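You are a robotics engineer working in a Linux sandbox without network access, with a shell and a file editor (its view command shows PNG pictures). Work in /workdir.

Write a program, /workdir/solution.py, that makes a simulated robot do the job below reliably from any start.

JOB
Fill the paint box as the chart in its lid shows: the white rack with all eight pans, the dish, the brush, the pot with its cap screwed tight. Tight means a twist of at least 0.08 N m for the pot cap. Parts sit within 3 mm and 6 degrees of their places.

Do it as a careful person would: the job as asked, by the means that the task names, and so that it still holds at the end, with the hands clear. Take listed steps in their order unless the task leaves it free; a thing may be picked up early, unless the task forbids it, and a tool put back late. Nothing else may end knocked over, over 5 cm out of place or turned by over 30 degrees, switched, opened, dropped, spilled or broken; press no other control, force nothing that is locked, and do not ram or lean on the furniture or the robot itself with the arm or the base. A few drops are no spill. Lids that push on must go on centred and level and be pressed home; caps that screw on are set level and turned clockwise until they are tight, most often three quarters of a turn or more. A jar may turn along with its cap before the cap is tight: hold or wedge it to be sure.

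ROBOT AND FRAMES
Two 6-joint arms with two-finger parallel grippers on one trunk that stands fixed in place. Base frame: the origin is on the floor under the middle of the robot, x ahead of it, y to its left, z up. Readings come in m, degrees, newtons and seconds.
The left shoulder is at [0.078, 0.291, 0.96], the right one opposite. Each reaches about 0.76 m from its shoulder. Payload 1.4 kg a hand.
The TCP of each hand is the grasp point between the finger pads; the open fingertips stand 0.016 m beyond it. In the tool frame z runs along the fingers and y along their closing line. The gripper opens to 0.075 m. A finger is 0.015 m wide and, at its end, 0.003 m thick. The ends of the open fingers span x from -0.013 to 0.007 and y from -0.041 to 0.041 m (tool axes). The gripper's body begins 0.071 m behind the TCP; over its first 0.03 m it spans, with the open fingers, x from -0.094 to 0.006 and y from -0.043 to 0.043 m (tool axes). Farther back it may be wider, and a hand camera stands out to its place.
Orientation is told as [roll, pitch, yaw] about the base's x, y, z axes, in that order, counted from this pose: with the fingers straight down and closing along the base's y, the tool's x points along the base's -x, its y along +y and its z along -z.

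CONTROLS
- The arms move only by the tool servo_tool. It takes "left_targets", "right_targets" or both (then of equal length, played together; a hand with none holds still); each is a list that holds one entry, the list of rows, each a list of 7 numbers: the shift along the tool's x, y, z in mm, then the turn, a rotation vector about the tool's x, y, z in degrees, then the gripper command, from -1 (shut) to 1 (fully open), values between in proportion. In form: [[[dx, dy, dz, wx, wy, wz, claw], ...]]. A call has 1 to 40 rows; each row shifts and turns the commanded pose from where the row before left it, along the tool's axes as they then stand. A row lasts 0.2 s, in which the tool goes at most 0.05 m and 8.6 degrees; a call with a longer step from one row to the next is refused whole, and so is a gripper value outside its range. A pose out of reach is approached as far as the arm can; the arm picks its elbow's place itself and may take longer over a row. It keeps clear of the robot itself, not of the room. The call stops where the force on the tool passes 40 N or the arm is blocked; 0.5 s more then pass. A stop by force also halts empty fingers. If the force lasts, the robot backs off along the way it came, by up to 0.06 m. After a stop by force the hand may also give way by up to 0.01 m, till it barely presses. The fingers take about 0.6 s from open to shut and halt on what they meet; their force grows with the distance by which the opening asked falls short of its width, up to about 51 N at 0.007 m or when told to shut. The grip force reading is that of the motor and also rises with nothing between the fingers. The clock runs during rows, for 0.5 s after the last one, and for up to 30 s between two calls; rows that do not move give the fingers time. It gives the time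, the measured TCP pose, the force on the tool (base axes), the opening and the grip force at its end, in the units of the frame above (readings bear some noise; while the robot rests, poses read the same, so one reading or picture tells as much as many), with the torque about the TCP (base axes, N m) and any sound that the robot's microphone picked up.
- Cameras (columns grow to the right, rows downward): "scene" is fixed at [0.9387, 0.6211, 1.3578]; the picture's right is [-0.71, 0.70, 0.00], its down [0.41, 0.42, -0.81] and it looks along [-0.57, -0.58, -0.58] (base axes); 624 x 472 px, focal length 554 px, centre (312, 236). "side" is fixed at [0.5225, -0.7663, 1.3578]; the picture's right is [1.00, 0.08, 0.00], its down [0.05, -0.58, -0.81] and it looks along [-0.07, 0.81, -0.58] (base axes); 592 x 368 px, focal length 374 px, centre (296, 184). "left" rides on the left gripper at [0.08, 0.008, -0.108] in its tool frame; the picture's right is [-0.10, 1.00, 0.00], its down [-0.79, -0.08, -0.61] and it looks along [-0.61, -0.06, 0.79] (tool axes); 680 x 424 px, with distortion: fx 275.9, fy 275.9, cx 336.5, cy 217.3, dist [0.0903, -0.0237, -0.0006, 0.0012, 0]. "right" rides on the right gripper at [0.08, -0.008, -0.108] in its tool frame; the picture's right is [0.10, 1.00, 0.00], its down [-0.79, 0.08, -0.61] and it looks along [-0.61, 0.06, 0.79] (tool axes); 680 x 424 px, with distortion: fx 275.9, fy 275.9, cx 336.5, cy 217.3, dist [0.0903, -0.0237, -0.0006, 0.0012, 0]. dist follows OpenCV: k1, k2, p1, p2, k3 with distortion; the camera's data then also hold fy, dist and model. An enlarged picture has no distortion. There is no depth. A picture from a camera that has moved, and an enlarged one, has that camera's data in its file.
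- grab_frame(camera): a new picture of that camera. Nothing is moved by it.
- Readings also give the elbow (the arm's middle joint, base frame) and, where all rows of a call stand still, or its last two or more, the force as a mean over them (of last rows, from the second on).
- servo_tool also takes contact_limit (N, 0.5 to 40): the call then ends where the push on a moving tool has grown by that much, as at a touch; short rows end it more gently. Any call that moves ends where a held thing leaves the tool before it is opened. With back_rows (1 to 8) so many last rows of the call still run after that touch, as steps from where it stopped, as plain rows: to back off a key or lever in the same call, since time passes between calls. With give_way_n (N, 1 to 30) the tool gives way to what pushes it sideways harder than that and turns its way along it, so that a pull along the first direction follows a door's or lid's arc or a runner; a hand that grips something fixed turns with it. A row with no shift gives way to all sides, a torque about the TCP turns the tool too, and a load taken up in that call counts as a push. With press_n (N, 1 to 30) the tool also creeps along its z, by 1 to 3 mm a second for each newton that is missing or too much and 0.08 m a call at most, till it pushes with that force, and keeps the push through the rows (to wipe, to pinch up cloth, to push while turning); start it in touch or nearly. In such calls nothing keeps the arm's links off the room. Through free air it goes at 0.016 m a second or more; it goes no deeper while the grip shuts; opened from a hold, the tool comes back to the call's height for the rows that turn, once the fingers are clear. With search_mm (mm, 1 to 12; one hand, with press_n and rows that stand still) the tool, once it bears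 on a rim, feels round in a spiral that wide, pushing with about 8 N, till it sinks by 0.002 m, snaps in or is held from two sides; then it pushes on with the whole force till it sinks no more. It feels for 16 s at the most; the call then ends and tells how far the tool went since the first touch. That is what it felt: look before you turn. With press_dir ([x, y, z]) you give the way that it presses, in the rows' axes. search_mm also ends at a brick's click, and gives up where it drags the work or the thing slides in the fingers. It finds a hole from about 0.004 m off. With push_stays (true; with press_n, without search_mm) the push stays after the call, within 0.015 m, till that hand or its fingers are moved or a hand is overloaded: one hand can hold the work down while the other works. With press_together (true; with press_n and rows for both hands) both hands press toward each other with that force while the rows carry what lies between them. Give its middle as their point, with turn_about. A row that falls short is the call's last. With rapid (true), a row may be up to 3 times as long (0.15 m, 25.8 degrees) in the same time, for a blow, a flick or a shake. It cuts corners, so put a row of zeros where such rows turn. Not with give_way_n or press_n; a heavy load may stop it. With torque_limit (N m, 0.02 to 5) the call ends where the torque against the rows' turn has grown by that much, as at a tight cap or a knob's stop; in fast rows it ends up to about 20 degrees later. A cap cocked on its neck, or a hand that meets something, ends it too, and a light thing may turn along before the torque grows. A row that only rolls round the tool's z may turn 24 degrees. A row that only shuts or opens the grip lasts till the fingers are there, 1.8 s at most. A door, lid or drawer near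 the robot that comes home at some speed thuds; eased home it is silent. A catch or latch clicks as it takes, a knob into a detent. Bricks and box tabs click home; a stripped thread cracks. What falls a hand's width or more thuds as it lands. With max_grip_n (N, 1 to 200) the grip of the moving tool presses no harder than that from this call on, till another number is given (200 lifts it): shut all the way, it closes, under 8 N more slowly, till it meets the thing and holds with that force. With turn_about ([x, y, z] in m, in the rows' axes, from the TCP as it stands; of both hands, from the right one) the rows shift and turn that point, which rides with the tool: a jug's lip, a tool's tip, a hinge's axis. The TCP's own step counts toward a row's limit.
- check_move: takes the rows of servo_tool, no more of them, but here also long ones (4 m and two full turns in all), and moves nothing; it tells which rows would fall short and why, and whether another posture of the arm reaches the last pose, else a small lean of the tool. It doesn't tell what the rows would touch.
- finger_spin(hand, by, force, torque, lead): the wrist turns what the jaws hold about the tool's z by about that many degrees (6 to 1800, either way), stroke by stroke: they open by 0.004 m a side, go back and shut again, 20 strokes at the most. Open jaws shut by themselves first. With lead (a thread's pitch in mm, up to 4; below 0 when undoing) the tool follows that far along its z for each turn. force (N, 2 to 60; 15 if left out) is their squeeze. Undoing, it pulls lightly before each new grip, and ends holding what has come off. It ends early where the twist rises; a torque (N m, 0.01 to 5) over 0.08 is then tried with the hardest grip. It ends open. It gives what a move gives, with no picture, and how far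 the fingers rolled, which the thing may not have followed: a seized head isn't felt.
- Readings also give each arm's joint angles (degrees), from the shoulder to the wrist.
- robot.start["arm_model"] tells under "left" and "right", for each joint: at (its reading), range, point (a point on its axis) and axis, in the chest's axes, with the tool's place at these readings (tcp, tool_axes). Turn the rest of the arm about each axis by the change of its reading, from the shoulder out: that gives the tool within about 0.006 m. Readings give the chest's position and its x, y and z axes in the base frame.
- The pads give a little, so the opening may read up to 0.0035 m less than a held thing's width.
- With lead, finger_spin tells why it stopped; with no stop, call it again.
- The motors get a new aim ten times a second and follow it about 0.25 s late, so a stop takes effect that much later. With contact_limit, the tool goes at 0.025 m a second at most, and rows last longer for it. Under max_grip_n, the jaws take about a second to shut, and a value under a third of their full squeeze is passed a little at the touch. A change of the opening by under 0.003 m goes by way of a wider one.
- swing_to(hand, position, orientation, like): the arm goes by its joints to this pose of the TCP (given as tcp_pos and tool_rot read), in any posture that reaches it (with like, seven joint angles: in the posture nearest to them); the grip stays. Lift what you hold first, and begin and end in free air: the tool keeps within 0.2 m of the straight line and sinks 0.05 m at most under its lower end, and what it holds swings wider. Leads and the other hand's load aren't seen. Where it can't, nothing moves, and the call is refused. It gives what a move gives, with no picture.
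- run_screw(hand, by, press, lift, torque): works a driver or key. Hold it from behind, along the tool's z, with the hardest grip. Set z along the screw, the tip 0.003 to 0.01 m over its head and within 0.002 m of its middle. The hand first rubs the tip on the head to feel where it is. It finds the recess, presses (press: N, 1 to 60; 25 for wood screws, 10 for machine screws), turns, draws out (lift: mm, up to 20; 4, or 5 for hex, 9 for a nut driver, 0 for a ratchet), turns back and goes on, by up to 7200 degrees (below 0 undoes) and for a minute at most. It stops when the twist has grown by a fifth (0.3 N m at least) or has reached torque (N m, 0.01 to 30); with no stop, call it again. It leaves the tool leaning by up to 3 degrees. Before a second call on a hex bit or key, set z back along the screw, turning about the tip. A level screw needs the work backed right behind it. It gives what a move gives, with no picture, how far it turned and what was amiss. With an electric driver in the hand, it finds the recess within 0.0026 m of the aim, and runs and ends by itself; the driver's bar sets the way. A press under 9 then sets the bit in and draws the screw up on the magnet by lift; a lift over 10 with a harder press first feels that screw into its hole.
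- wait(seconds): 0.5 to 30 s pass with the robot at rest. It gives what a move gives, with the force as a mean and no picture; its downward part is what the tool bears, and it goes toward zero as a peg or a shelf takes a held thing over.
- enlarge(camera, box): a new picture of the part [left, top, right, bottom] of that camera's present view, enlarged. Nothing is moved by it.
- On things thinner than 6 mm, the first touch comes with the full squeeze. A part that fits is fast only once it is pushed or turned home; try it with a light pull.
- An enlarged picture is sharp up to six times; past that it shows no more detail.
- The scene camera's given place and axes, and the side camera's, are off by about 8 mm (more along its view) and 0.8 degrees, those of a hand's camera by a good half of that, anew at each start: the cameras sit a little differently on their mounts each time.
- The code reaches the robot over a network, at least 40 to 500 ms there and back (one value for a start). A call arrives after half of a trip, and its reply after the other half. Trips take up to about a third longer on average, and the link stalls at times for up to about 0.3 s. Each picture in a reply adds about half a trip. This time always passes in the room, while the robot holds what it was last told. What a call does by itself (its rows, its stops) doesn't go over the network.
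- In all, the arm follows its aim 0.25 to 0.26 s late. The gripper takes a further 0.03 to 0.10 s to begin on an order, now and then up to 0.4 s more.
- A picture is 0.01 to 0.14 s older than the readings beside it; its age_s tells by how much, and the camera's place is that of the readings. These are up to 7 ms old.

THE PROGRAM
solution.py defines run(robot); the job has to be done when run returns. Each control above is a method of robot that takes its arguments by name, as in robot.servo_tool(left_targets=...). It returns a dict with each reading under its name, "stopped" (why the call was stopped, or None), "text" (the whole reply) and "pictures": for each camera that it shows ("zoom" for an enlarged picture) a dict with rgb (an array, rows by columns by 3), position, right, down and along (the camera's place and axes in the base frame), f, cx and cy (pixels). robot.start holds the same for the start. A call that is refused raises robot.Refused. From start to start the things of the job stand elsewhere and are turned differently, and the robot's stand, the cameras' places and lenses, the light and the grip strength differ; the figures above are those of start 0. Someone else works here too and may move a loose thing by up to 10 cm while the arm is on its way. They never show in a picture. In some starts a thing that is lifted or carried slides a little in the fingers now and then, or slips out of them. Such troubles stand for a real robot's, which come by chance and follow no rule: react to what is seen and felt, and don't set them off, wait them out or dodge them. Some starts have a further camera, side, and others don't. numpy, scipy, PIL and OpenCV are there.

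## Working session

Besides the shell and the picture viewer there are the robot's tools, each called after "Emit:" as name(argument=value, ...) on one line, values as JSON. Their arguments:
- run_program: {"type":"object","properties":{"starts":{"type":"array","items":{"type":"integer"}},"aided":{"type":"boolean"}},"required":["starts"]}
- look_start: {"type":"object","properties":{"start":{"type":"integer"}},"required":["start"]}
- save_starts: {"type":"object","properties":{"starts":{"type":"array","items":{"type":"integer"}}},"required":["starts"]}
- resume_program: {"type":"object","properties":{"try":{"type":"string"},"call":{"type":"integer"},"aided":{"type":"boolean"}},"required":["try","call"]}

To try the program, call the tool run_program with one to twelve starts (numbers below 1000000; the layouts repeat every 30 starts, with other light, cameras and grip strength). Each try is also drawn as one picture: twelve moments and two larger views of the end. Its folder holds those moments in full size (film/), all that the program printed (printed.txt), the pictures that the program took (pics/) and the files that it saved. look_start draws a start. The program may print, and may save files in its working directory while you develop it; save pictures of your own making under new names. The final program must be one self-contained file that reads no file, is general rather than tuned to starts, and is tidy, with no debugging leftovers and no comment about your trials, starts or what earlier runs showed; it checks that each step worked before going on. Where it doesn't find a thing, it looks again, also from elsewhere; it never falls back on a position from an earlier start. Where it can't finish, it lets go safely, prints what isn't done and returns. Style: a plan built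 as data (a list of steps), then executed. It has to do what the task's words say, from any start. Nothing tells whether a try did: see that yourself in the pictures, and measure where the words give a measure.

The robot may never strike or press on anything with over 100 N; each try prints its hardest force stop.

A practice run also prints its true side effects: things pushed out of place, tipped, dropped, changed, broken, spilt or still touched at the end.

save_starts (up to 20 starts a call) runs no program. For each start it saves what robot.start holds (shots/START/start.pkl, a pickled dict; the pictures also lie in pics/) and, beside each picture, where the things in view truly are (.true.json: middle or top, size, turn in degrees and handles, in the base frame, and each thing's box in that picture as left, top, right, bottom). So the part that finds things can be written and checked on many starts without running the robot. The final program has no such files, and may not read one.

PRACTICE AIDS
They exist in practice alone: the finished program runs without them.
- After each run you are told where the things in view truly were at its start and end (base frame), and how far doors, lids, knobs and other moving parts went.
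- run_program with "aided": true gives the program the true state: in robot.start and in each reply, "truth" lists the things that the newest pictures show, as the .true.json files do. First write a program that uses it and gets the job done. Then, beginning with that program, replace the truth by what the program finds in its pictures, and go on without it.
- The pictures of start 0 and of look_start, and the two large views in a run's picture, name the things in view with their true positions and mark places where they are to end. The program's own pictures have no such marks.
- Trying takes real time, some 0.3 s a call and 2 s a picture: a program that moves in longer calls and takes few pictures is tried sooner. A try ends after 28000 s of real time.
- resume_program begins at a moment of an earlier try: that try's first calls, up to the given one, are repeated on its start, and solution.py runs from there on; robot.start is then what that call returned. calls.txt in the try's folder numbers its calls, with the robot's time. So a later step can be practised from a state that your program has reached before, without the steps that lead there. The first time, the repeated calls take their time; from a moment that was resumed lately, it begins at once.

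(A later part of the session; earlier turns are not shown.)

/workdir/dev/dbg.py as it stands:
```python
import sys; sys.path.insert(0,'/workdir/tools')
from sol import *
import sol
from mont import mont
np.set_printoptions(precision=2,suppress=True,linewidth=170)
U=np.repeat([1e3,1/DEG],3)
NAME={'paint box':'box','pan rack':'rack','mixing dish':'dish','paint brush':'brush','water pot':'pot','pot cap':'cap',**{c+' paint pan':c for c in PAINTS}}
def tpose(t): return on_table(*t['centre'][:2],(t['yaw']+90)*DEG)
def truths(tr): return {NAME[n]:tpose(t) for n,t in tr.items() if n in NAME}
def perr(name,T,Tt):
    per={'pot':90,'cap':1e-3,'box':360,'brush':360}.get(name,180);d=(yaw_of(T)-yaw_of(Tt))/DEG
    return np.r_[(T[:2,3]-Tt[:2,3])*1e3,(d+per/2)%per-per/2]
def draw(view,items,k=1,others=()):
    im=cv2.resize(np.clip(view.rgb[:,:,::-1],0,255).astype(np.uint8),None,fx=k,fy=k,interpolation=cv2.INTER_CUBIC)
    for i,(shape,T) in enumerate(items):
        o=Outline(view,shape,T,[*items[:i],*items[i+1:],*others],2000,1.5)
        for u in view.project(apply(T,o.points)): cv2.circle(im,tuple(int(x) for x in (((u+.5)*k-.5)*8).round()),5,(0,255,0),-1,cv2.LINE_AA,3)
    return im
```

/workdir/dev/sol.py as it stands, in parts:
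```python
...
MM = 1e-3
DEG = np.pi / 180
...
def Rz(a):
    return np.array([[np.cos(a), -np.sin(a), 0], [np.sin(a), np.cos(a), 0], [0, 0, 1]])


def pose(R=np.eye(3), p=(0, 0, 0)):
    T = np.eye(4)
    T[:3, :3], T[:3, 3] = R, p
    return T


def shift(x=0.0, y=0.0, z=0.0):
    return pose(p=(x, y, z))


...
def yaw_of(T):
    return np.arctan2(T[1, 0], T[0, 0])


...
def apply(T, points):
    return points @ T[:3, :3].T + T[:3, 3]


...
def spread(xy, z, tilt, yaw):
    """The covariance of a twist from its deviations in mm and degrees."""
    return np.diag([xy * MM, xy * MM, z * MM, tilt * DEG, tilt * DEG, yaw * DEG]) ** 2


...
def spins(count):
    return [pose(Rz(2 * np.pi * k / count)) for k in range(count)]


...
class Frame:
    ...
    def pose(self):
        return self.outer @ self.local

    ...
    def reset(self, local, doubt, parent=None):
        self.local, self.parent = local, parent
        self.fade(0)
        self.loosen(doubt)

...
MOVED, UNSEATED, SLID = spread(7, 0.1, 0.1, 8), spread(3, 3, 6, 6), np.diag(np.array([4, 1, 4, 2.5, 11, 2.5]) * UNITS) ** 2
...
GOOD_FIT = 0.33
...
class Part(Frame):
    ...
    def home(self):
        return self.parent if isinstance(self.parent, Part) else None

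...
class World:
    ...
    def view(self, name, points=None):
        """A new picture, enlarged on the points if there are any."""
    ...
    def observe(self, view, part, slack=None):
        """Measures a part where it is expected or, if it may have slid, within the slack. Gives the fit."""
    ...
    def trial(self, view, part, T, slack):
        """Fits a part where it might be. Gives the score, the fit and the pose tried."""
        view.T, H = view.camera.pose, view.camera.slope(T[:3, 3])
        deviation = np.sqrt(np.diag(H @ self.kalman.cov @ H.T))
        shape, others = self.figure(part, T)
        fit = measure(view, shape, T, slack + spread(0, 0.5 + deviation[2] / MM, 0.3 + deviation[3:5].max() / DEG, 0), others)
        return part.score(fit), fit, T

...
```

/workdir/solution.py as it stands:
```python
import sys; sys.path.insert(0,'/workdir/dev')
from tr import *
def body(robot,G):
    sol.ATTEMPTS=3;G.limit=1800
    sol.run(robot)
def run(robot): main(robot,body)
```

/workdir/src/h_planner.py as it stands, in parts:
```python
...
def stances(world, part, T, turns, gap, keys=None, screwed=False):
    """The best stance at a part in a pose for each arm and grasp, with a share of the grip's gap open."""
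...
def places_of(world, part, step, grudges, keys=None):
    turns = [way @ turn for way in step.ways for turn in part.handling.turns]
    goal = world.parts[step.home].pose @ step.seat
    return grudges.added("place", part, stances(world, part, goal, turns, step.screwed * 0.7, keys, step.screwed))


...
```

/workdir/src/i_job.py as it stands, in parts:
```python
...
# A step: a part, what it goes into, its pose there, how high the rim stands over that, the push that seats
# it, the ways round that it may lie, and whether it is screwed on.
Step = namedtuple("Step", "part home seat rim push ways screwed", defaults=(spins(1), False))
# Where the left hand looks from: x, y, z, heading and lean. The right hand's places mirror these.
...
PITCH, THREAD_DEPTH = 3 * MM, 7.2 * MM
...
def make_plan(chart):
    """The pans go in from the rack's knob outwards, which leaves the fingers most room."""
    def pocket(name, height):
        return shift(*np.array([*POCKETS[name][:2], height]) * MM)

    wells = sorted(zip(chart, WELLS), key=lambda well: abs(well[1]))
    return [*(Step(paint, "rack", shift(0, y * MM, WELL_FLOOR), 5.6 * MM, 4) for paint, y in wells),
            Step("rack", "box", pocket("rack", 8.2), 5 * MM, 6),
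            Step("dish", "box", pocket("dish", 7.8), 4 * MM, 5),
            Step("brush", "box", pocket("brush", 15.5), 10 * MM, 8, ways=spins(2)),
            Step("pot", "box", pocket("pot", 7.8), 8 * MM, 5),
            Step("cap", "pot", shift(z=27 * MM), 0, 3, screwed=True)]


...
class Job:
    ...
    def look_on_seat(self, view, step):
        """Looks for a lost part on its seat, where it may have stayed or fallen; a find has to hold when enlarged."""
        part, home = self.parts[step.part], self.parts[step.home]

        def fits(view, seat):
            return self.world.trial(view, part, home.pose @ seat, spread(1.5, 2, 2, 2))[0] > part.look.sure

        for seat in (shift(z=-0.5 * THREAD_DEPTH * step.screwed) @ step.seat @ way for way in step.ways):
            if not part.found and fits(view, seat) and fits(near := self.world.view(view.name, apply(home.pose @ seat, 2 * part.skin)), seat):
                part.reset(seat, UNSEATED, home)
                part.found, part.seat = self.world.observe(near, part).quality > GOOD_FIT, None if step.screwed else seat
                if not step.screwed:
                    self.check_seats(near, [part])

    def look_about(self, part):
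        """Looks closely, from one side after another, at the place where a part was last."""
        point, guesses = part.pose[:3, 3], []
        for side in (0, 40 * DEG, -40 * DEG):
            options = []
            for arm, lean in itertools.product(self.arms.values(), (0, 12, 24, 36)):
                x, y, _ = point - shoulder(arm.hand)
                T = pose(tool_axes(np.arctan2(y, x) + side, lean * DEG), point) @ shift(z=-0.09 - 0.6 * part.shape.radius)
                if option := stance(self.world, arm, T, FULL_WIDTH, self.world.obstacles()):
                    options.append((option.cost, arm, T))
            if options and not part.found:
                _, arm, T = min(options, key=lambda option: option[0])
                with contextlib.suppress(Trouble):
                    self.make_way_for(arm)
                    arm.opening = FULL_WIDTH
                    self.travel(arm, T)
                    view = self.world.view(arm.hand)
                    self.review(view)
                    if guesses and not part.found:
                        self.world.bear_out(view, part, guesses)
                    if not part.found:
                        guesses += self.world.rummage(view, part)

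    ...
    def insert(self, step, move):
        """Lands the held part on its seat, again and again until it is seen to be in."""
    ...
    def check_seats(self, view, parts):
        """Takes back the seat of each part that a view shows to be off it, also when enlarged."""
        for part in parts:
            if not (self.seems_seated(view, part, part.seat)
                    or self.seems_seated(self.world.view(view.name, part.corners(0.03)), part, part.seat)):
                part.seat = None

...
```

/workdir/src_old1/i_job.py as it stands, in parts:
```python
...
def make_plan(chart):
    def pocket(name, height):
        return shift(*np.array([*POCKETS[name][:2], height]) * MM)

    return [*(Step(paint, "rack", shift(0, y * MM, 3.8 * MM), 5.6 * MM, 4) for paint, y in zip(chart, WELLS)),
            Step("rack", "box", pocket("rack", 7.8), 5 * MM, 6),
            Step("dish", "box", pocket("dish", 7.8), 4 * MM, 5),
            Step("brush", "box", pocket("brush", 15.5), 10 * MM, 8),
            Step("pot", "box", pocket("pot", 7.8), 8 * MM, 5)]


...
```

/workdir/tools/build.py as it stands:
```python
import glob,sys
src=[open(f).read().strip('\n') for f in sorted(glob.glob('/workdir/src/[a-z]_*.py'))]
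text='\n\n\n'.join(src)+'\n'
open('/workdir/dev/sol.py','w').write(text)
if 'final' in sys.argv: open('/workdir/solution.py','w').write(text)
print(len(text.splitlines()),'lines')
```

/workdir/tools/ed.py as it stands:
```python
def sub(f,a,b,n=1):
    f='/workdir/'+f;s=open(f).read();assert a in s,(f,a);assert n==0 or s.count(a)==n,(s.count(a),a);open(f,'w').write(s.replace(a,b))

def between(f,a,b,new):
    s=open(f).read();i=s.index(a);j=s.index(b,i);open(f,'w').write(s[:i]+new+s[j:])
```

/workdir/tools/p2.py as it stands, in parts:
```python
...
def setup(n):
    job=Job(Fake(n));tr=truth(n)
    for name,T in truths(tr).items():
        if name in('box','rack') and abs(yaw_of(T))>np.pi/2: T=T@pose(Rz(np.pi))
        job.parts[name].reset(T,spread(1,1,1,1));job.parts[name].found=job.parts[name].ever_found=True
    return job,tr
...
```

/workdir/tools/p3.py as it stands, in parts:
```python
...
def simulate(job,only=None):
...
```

View /tmp/a.png

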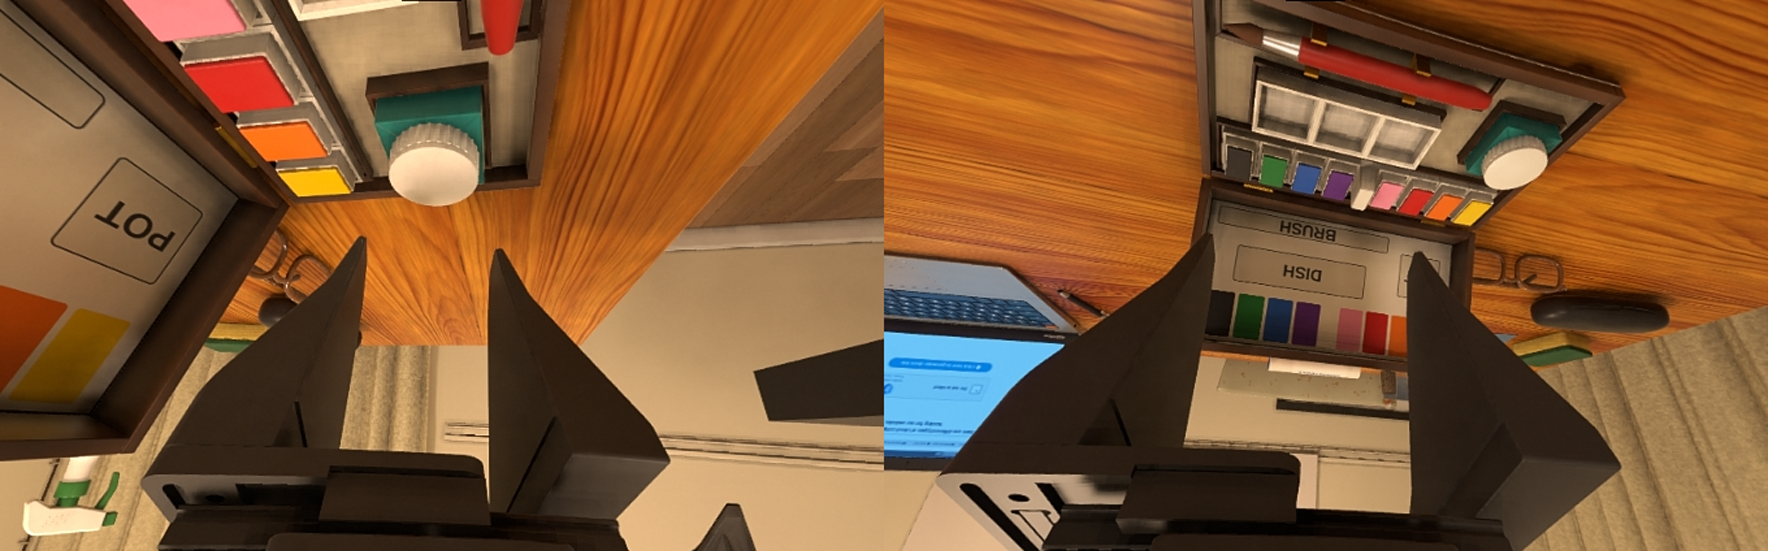

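```bash
cd /workdir; grep -n "ways" src/*.py | grep -v "ways_of\|ways = \[way\|ways +=\|ways.append\|sorted(ways" | cut -c1-170; cat > /tmp/e.py <<'E'
import sys; sys.path.insert(0,'/workdir/tools')
from ed import *
f='src/i_job.py'
sub(f,'''# it, the ways round that it may lie, and whether it is screwed on.
Step = namedtuple("Step", "part home seat rim push ways screwed", defaults=(spins(1), False))''','''# it, and whether it is screwed on.
Step = namedtuple("Step", "part home seat rim push screwed", defaults=(False,))''')
sub(f,''', 10 * MM, 8, ways=spins(2))''',''', 10 * MM, 8)''')
between(f,'        part, home = self.parts[step.part], self.parts[step.home]\n\n        def fits','    def look_about(self, part):','''        part, home, seat = self.parts[step.part], self.parts[step.home], shift(z=-0.5 * THREAD_DEPTH * step.screwed) @ step.seat

        def fits(view):
            return self.world.trial(view, part, home.pose @ seat, spread(1.5, 2, 2, 2))[0] > part.look.sure

        if fits(view) and fits(near := self.world.view(view.name, apply(home.pose @ seat, 2 * part.skin))):
            part.reset(seat, UNSEATED, home)
            part.found, part.seat = self.world.observe(near, part).quality > GOOD_FIT, None if step.screwed else seat
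            if not step.screwed:
                self.check_seats(near, [part])

''')
f='src/h_planner.py'
sub(f,'''    turns = [way @ turn for way in step.ways for turn in part.handling.turns]
''','')
sub(f,'''stances(world, part, goal, turns, step.screwed''','''stances(world, part, goal, part.handling.turns, step.screwed''')
E
python /tmp/e.py; python tools/build.py; cat > /tmp/l.py <<'E'
import sys; sys.path.insert(0,'/workdir/dev');sys.path.insert(0,'/workdir/tools')
from p3 import *
for n in range(20):
    job,tr=setup(n);y=yaw_of(job.parts['brush'].pose)/DEG;print(n,'%.0f'%y,simulate(job,['brush']),end=' |')
for n in (0,1,6,7,13):
    job,tr=setup(n);p=job.parts['brush'];p.local=p.local@pose(Rz(np.pi));print('\nflipped',n,simulate(job,['brush']),end='')
E
python /tmp/l.py; grep -h "found brush" runs/02[0-7]_*/trace.txt | awk '{print $(NF-4),$(NF-5)}' | tr -d ']' | tr '\n' ';' | cut -c1-700; grep -n "def perr" -A6 dev/dbg.py
```

```text
src/c_vision.py:295:    blur, ray, ways = max(1, 0.09 * reach * view.f / np.linalg.norm(point - view.eye)), point - view.eye, []
src/d_parts.py:72:    ways = np.array([way for way in itertools.product((-1, 0, 1), repeat=3) if any(way)])
src/d_parts.py:73:    points = np.array(middles)[:, None] + radius * ways / np.linalg.norm(ways, axis=1)[:, None]
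src/g_world.py:111:    """The arms, the cameras and the parts, and the ways to look at them."""
src/h_planner.py:1:# ---------------------------------------------------------------- choosing grasps and ways
src/h_planner.py:139:    turns = [way @ turn for way in step.ways for turn in part.handling.turns]
src/i_job.py:4:# it, the ways round that it may lie, and whether it is screwed on.
src/i_job.py:5:Step = namedtuple("Step", "part home seat rim push ways screwed", defaults=(spins(1), False))
src/i_job.py:27:            Step("brush", "box", pocket("brush", 15.5), 10 * MM, 8, ways=spins(2)),
src/i_job.py:105:        for seat in (shift(z=-0.5 * THREAD_DEPTH * step.screwed) @ step.seat @ way for way in step.ways):
2236 lines
0 -7  bru:r12/0(4) |1 -3  bru:r12/8(5) |2 -4  bru:r12/0(4) |3 -28  bru:r12/8(4) |4 -6  bru:r12/0(3) |5 1  bru:r12/8(5) |6 -9  bru:r12/0(3) |7 1  bru:r12/8(5) |8 33  bru:r12/0(5) |9 -7  bru:r12/0(3) |10 14  bru:r12/8(5) |11 -14  bru:r12/0(3) |12 -8  bru:r12/8(5) |13 -16  bru:r12/8(4) |14 -1  bru:r12/0(4) |15 -21  bru:r12/0(4) |16 -40  bru:r12/8(4) |17 -5  bru:r12/0(3) |18 7  bru:r12/0(4) |19 6  bru:r12/0(4) |
flipped 0  bru:r12/0(5)
flipped 1  bru:r12/8(5)
flipped 6  bru:r12/0(3)
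flipped 7  bru:r12/8(6)
flipped 13  bru:r12/0(5)-0.5 3.7;7.4 14.2;5.5 13.;-0.9 -1.;0.5 1.2;1.6 3.5;2.2 3.9;0.3 -0.5;2.1 4.6;2.8 2.1;-6.3 -261.3;-6.3 -262.9;2.4 -4.2;-0.6 2.3;-178.9 -7.3;1.1 3.1;4.8 3.1;4.4 2.4;0.1 2.4;1.5 4.3;7.6 -4.7;0.1 0.3;2.2 3.4;-0.5 3.4;0.2 1.7;-1.7 -2.6;5.6 12.3;0.2 0.1;0.8 6.7;1.5 3.3;1.1 4.8;2.4 -0.8;
10:def perr(name,T,Tt):
11-    per={'pot':90,'cap':1e-3,'box':360,'brush':360}.get(name,180);d=(yaw_of(T)-yaw_of(Tt))/DEG
12-    return np.r_[(T[:2,3]-Tt[:2,3])*1e3,(d+per/2)%per-per/2]
13-def draw(view,items,k=1,others=()):
14-    im=cv2.resize(np.clip(view.rgb[:,:,::-1],0,255).astype(np.uint8),None,fx=k,fy=k,interpolation=cv2.INTER_CUBIC)
15-    for i,(shape,T) in enumerate(items):
16-        o=Outline(view,shape,T,[*items[:i],*items[i+1:],*others],2000,1.5)
```

```bash
cd /workdir && ls && wc -l src/*.py && cat tools/build.py
```

```text
dev
fallback_026.py
pics
runs
shots
solution.py
src
src_old1
src_old2
src_old3
src_old4
src_old5
start0
tools
view
   174 src/a_frames.py
   184 src/b_shapes.py
   304 src/c_vision.py
   101 src/d_parts.py
   111 src/e_filter.py
   191 src/f_arm.py
   293 src/g_world.py
   297 src/h_planner.py
   565 src/i_job.py
  2220 total
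import glob,sys
src=[open(f).read().strip('\n') for f in sorted(glob.glob('/workdir/src/[a-z]_*.py'))]
text='\n\n\n'.join(src)+'\n'
open('/workdir/dev/sol.py','w').write(text)
if 'final' in sys.argv: open('/workdir/solution.py','w').write(text)
print(len(text.splitlines()),'lines')
```

```bash
cd /workdir && cat src/a_frames.py src/b_shapes.py
```

```text
"""Fills the paint box as the chart in its lid shows.

The parts are found by colour and measured by fitting their edges to the pictures. One Kalman
filter holds the places of the parts together with the errors of the arms and the cameras. The job
is a list of steps (see make_plan); each is carried out, looked at, and repeated if it did not hold.
Lengths are in metres, except in the tables of shapes and grips, which are in millimetres.
"""
import contextlib
import functools
import heapq
import itertools
from collections import Counter, namedtuple

import cv2
import numpy as np
from scipy.optimize import linear_sum_assignment
from scipy.spatial import ConvexHull
from scipy.spatial.transform import Rotation

MM = 1e-3
DEG = np.pi / 180
UNITS = np.repeat([MM, DEG], 3)
TABLE = 0.76
SIDE = {"left": 1, "right": -1}
UP = np.array([0.0, 0.0, 1.0])


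class Trouble(Exception):
    """A step could not be carried out as planned."""


# ---------------------------------------------------------------- poses and the arms' kinematics

DOWN = np.diag([-1.0, 1.0, -1.0])
LIMITS = np.array([[-148, 173], [-88, 118], [2, 175], [-88, 88], [2, 178], [-118, 118]]) * DEG
UPPER_ARM, FOREARM, FOREARM_BEND = 0.264, np.hypot(0.245, 0.06), np.arctan2(0.245, 0.06)
WRIST_TO_TCP = np.array([0.1663, 0.0, -0.044])
HAND_MIDDLE, HAND_WEIGHT = np.array([-0.04, 0, -0.125]), 12.0
WRIST_GIVE, PLAY = np.array([0, 0, 0, 0.65, 0.6, 0]) * DEG, 0.13 * DEG


def turn(vector):
    return cv2.Rodrigues(np.asarray(vector, float))[0]


def turn_vector(R):
    return Rotation.from_matrix(R).as_rotvec()


def Rx(a):
    return np.array([[1, 0, 0], [0, np.cos(a), -np.sin(a)], [0, np.sin(a), np.cos(a)]])


def Ry(a):
    return np.array([[np.cos(a), 0, np.sin(a)], [0, 1, 0], [-np.sin(a), 0, np.cos(a)]])


def Rz(a):
    return np.array([[np.cos(a), -np.sin(a), 0], [np.sin(a), np.cos(a), 0], [0, 0, 1]])


def pose(R=np.eye(3), p=(0, 0, 0)):
    T = np.eye(4)
    T[:3, :3], T[:3, 3] = R, p
    return T


def shift(x=0.0, y=0.0, z=0.0):
    return pose(p=(x, y, z))


def on_table(x, y, yaw):
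    return pose(Rz(yaw), (x, y, TABLE))


def yaw_of(T):
    return np.arctan2(T[1, 0], T[0, 0])


def inverse(T):
    return pose(T[:3, :3].T, -T[:3, :3].T @ T[:3, 3])


def apply(T, points):
    return points @ T[:3, :3].T + T[:3, 3]


def nudge(T, twist):
    """T shifted, and turned about its own origin, along the outer axes."""
    return pose(turn(twist[3:]) @ T[:3, :3], T[:3, 3] + twist[:3])


def offset(T, origin):
    """The twist that nudges origin to T."""
    return np.r_[T[:3, 3] - origin[:3, 3], turn_vector(T[:3, :3] @ origin[:3, :3].T)]


def lever(arm):
    """Carries a twist over to a point that lies `arm` from its pivot."""
    A = np.eye(6)
    A[:3, 3:] = np.cross(arm, np.eye(3))
    return A


def spread(xy, z, tilt, yaw):
    """The covariance of a twist from its deviations in mm and degrees."""
    return np.diag([xy * MM, xy * MM, z * MM, tilt * DEG, tilt * DEG, yaw * DEG]) ** 2


def deviations(twist, doubt):
    return np.sqrt(twist @ np.linalg.solve(doubt, twist))


def tool_axes(heading, lean):
    """Fingers down, leaning towards the heading, and closing across it."""
    return Rz(heading) @ Ry(-lean) @ DOWN


def shoulder(hand):
    return np.array([0.06, 0.3 * SIDE[hand], 0.96])


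def links(hand, q):
    """The frames of the six joints and of the TCP."""
    s = SIDE[hand]
    steps = (pose(Rz(-s * q[0]), shoulder(hand)), pose(Ry(q[1]), (0.02, 0, 0)),
             pose(Ry(q[2] - np.pi / 2), (0, 0, UPPER_ARM)), pose(Ry(q[3]), (0.245, 0, 0.06)),
             pose(Rz(s * (q[4] - np.pi / 2)), (0.074, 0, 0)), pose(Rx(-s * q[5])),
             pose(Ry(np.pi / 2), WRIST_TO_TCP))
    return np.array(list(itertools.accumulate(steps, np.matmul)))


def forward(hand, q):
    return links(hand, q)[-1]


def jacobian(hand, q, point):
    """The twist at a point of the hand for a turn of each joint."""
    F, s = links(hand, q), SIDE[hand]
    axes = np.array([-s * F[0, :3, 2], F[1, :3, 1], F[2, :3, 1], F[3, :3, 1], s * F[4, :3, 2], -s * F[5, :3, 0]])
    return np.vstack([np.cross(axes, point - F[:6, :3, 3]).T, axes.T])


def burden(hand, q):
    """The torque of the hand's weight on each joint."""
    return jacobian(hand, q, apply(forward(hand, q), HAND_MIDDLE))[2] * -HAND_WEIGHT


def joints(hand, T):
    """The joint angles for a pose of the TCP, or None if it is too far."""
    s = SIDE[hand]
    R = T[:3, :3] @ Ry(-np.pi / 2)
    wrist = T[:3, 3] - R @ WRIST_TO_TCP - shoulder(hand)
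    heading = np.arctan2(wrist[1], wrist[0])
    R = Rz(-heading) @ R
    yaw, pitch = np.arcsin(np.clip(R[1, 0], -1, 1)), np.arctan2(-R[2, 0], R[0, 0])
    R = Rz(-yaw) @ Ry(-pitch) @ R
    out, up = np.hypot(*wrist[:2]) - 0.02 - 0.074 * np.cos(pitch), wrist[2] + 0.074 * np.sin(pitch)
    cosine = (out ** 2 + up ** 2 - UPPER_ARM ** 2 - FOREARM ** 2) / (2 * UPPER_ARM * FOREARM)
    if abs(cosine) > 1:
        return None
    bend = np.arccos(cosine)
    lift = np.arctan2(out, up) - np.arctan2(FOREARM * np.sin(bend), UPPER_ARM + FOREARM * cosine)
    elbow = bend - FOREARM_BEND + np.pi / 2
    return np.array([-s * heading, lift, elbow, pitch - lift - elbow + np.pi / 2,
                     np.pi / 2 + s * yaw, -s * np.arctan2(R[2, 1], R[1, 1])])


def room(q):
    """What a posture keeps from the joints' stops, in degrees, and from the stretched arm, in 2 mm."""
    if q is None:
        return -1.0
    slack = (UPPER_ARM + FOREARM) * (1 - np.cos((q[2] + FOREARM_BEND - np.pi / 2) / 2))
    return min((q - LIMITS[:, 0]).min() / DEG, (LIMITS[:, 1] - q).min() / DEG, slack / (2 * MM) - 1)
# ---------------------------------------------------------------- shapes of the parts and the hand

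COLOURS = {
    "table": (170, 94, 30), "white": (236, 217, 177), "hollow": (195, 173, 137), "wood": (95, 62, 42),
    "lining": (188, 159, 114), "brass": (190, 130, 25), "teal": (48, 98, 80), "handle": (182, 62, 43),
    "steel": (180, 158, 125), "hair": (100, 58, 35), "beech": (205, 150, 90), "hand": (45, 38, 30),
    "yellow": (238, 194, 48), "orange": (241, 120, 47), "red": (203, 60, 44), "pink": (242, 151, 150),
    "purple": (120, 69, 120), "blue": (71, 100, 160), "green": (71, 134, 62), "black": (68, 57, 44)}
PAINTS = ("yellow", "orange", "red", "pink", "purple", "blue", "green", "black")


class Shape:
    """A union of convex solids, each given by its corners and material, with points along its edges."""

    def __init__(self, solids, step):
        planes, first, colours, points, tangents, skin = [], [], [], [], [], []
        for corners, material in solids:
            corners = np.asarray(corners, float) * MM
            hull = ConvexHull(corners)
            _, faces, face_of = np.unique(hull.equations.round(5) + 0.0, axis=0, return_index=True, return_inverse=True)
            face_of = face_of.ravel()
            first.append(len(planes))
            planes += list(hull.equations[faces])
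            colours += [COLOURS[material]] * len(faces)
            for i, k in np.argwhere(face_of[:, None] < face_of[hull.neighbors]):
                a, b = corners[np.delete(hull.simplices[i], k)]
                length = np.linalg.norm(b - a)
                if length > 0.4 * step * MM:
                    n = max(1, round(length / (step * MM)))
                    points.append(a + np.outer((np.arange(n) + 0.5) / n, b - a))
                    tangents.append(np.tile((b - a) / length, (n, 1)))
            skin += list(corners[hull.simplices])
        self.planes, self.first = np.array(planes, np.float32), np.array(first)
        self.solid_of = np.searchsorted(self.first, np.arange(len(planes)), side="right") - 1
        self.colours, self.triangles = np.array(colours, float), np.array(skin)
        self.low, self.high = self.triangles.min((0, 1)), self.triangles.max((0, 1))
        self.middle, self.radius = (self.low + self.high) / 2, np.linalg.norm(self.high - self.low) / 2
        points, tangents = np.vstack(points), np.vstack(tangents)
        across = np.cross(tangents, [0.31, 0.53, 0.79])
        across /= np.linalg.norm(across, axis=1)[:, None]
        around = [np.cos(a) * across + np.sin(a) * np.cross(tangents, across) for a in np.arange(8) * np.pi / 4]
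        exposed = np.any([self.distance(points + 0.1 * MM * way) > 0 for way in around], axis=0)
        self.points, self.tangents = points[exposed], tangents[exposed]
        self.faces = np.random.default_rng(0).uniform(self.low, self.high, (300, 3))

    def distance(self, points):
        heights = points.astype(np.float32) @ self.planes[:, :3].T + self.planes[:, 3]
        return np.maximum.reduceat(heights, self.first, axis=1).min(1)

    def cast(self, eye, rays):
        """How far each ray goes before it hits, and the face that it hits."""
        slope = rays.astype(np.float32) @ self.planes[:, :3].T
        with np.errstate(divide="ignore", invalid="ignore"):
            t = -(self.planes[:, :3] @ eye + self.planes[:, 3]).astype(np.float32) / slope
        entry = np.where(slope < 0, t, np.float32(0))
        near = np.maximum.reduceat(entry, self.first, axis=1)
        far = np.minimum.reduceat(np.where(slope < 0, np.float32(9), t), self.first, axis=1)
        near[(near > far) | (near <= 0)] = 9
        return near.min(1), np.where(self.solid_of == near.argmin(1)[:, None], entry, -1).argmax(1)

    def skin(self, gap):
        """Points all over the surface, about `gap` apart."""
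        weights = np.array([(i, j, 12 - i - j) for i in range(13) for j in range(13 - i)]) / 12
        points = (weights @ self.triangles).reshape(-1, 3)
        points = np.vstack([self.triangles.reshape(-1, 3), points[self.distance(points) > -0.1 * MM]])
        return points[np.unique(np.floor(points / gap), axis=0, return_index=True)[1]]


def block(xs, ys, zs, material):
    return [(list(itertools.product(xs, ys, zs)), material)]


def slab(hx, hy, z0, z1, material):
    return block((-hx, hx), (-hy, hy), (z0, z1), material)


def walls(x, y, hx, hy, z0, z1, thick, material, bevel=0.0, drop=0.0):
    """Four walls round an opening of half-sizes hx and hy, bevelled on the inside."""
    section = [(0, z0), (0, z1 - drop), (bevel, z1), (thick, z1), (thick, z0)]
    ring = [(1, 1), (-1, 1), (-1, -1), (1, -1)]
    return [([(x + sx * (hx + out), y + sy * (hy + out), z) for sx, sy in (ring[k - 1], ring[k])
              for out, z in section], material) for k in range(4)]


def lathe(profile, material, sides=16):
    angles = np.arange(sides) * 2 * np.pi / sides
    return [([(r * np.cos(a), r * np.sin(a), z) for r, z in profile for a in angles], material)]


def tube(inner, outer, z0, z1, material, sides=20):
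    angles = np.arange(sides + 1) * 2 * np.pi / sides
    return [([(r * np.cos(a), r * np.sin(a), z) for a in angles[k:k + 2] for r in (inner, outer)
              for z in (z0, z1)], material) for k in range(sides)]


def placed(T, solids):
    return [(apply(T, np.asarray(corners, float) * MM) / MM, material) for corners, material in solids]


# The box's x points from its front to its hinge; long things lie along their own y; z is 0 underneath.
LINING, WELL_FLOOR = 8.2, 3.8 * MM
WELLS = [side * (20.5 + 25.5 * k) for side, k in [(1, 3), (1, 2), (1, 1), (1, 0), (-1, 0), (-1, 1), (-1, 2), (-1, 3)]]
POCKETS = {"rack": (39.5, 0, 18.3, 111.4, 13.2), "dish": (-8, -30, 18.3, 60.5, 12.2),
           "pot": (-21, 85, 20.3, 20.3, 16.2), "brush": (-48, -30, 9.6, 81.4, 10.8)}
HINGE = pose(Ry(110 * DEG), (0.0695, 0, 0.018))
SWATCHES = apply(HINGE, np.array([(-107, y, 25.5) for y in WELLS]) * MM)
CHART_PAPER = apply(HINGE, np.array([(-83, y, 25.5) for y in WELLS]) * MM)
BRUSH_AXIS = pose(Rx(-np.pi / 2), (0, 0, 0.006))


def box_shape():
    solids = walls(0, 0, 61, 118.3, 0.8, 17.7, 6.7, "wood") + slab(61, 118.3, 0.8, LINING, "lining")
    for x, y, hx, hy, rim in POCKETS.values():
        solids += walls(x, y, hx, hy, LINING, rim, 3.1, "wood", 0.3, 1)
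    x = POCKETS["brush"][0]
    for y in (0, -60):
        for xs, zs in (((x - 9.4, x + 9.4), (LINING, 15.7)), ((x - 9.4, x - 6.9), (15.7, 26)), ((x + 6.9, x + 9.4), (15.7, 26))):
            solids += block(xs, (y - 3.9, y + 3.9), zs, "brass")
    return Shape(solids, 4)


def lid_shape():
    return Shape(placed(HINGE, walls(-69.5, 0, 61, 118.3, 0, 30, 6.7, "wood")
                        + block((-137.5, -1.5), (-125, 125), (26, 30), "wood")), 6)


@functools.cache
def rack_shape(pans=()):
    """The rack, with the pans that are given by their paint and well."""
    solids = slab(18.1, 109.4, 0.8, 3.4, "hollow") + slab(11.6, 5.3, 3.4, 26.5, "white")
    for y in WELLS:
        solids += walls(0, y, 15.2, 9.5, 3.4, 9.4, 2.9, "white", 0.8, 3.7)
    for paint, y in pans:
        solids += placed(shift(0, y, WELL_FLOOR), pan_solids(paint))
    return Shape(solids, 2.5)


def dish_shape():
    solids = slab(16.3, 58.2, 0.8, 2.3, "hollow")
    for y in (-40.1, 0, 40.1):
        solids += walls(0, y, 16.3, 18.1, 0.8, 15.8, 1.8, "white")
    return Shape(solids, 2.5)


def brush_shape():
    return Shape(placed(BRUSH_AXIS, lathe([(4, 78), (5.6, 65), (5.6, -38)], "handle")
                        + lathe([(5.5, -38), (4, -58)], "steel")
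                        + lathe([(4, -58), (4.3, -65), (0.3, -79)], "hair")), 2.5)


def pan_solids(paint):
    cake = [(sx * (14.1 - inset), sy * (8.7 - inset), z) for sx in (-1, 1) for sy in (-1, 1)
            for inset, z in ((0, 13.2), (0, 14.9), (0.7, 15.6))]
    return slab(15, 9.5, 0.4, 13.2, "white") + [(cake, paint)]


def pot_shape():
    return Shape(slab(19.9, 19.9, 0.8, 20.1, "teal") + tube(11.6, 14.5, 20.1, 27.8, "teal"), 2)


def cap_shape():
    return Shape(lathe([(18.6, 0.8), (18.6, 10.7), (18.4, 11.5)], "white", 32), 2)


def stand_shape():
    """A red foot with an upright rod, which is no part of the job and must not be knocked over."""
    return Shape(lathe([(55, 0.8), (55, 6)], "handle", 32) + slab(7, 7, 6, 40, "beech") + slab(3.5, 3.5, 40, 197, "beech"), 4)


def finger_solids(side):
    """In the tool's frame with the hand shut: sections of z, back x, front x, inner y and outer y."""
    sections = [(16, -5.7, 6.5, 0, 2.85), (-10.4, -27.7, 6.3, 0.5, 7.6), (-20, -37.6, 6.6, 1.5, 11.2),
                (-41.9, -55.4, 6.4, 2.3, 20.5), (-55, -96, 6.5, 2, 26), (-70, -96, 6.5, 2, 26)]
    return [([(x, side * y, z) for z, *sizes in sections[k:k + 2] for x in sizes[:2] for y in sizes[2:]], "hand")
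            for k in range(5)]


FINGERS = {side: Shape(finger_solids(side), 1.5) for side in (-1, 1)}
PALM = Shape(block((-94, 6.5), (-43, 43), (-87, -69), "hand") + block((-72, -16), (-28, 28), (-195, -87), "hand"), 8)
CAMERA = Shape(block((68, 104), (-24, 24), (-140, -103), "hand") + block((-16, 70), (-14, 14), (-135, -108), "hand"), 8)


def hand_items(T, width):
    return [(FINGERS[side], T @ shift(y=side * width / 2)) for side in (-1, 1)] + [(PALM, T)]
```

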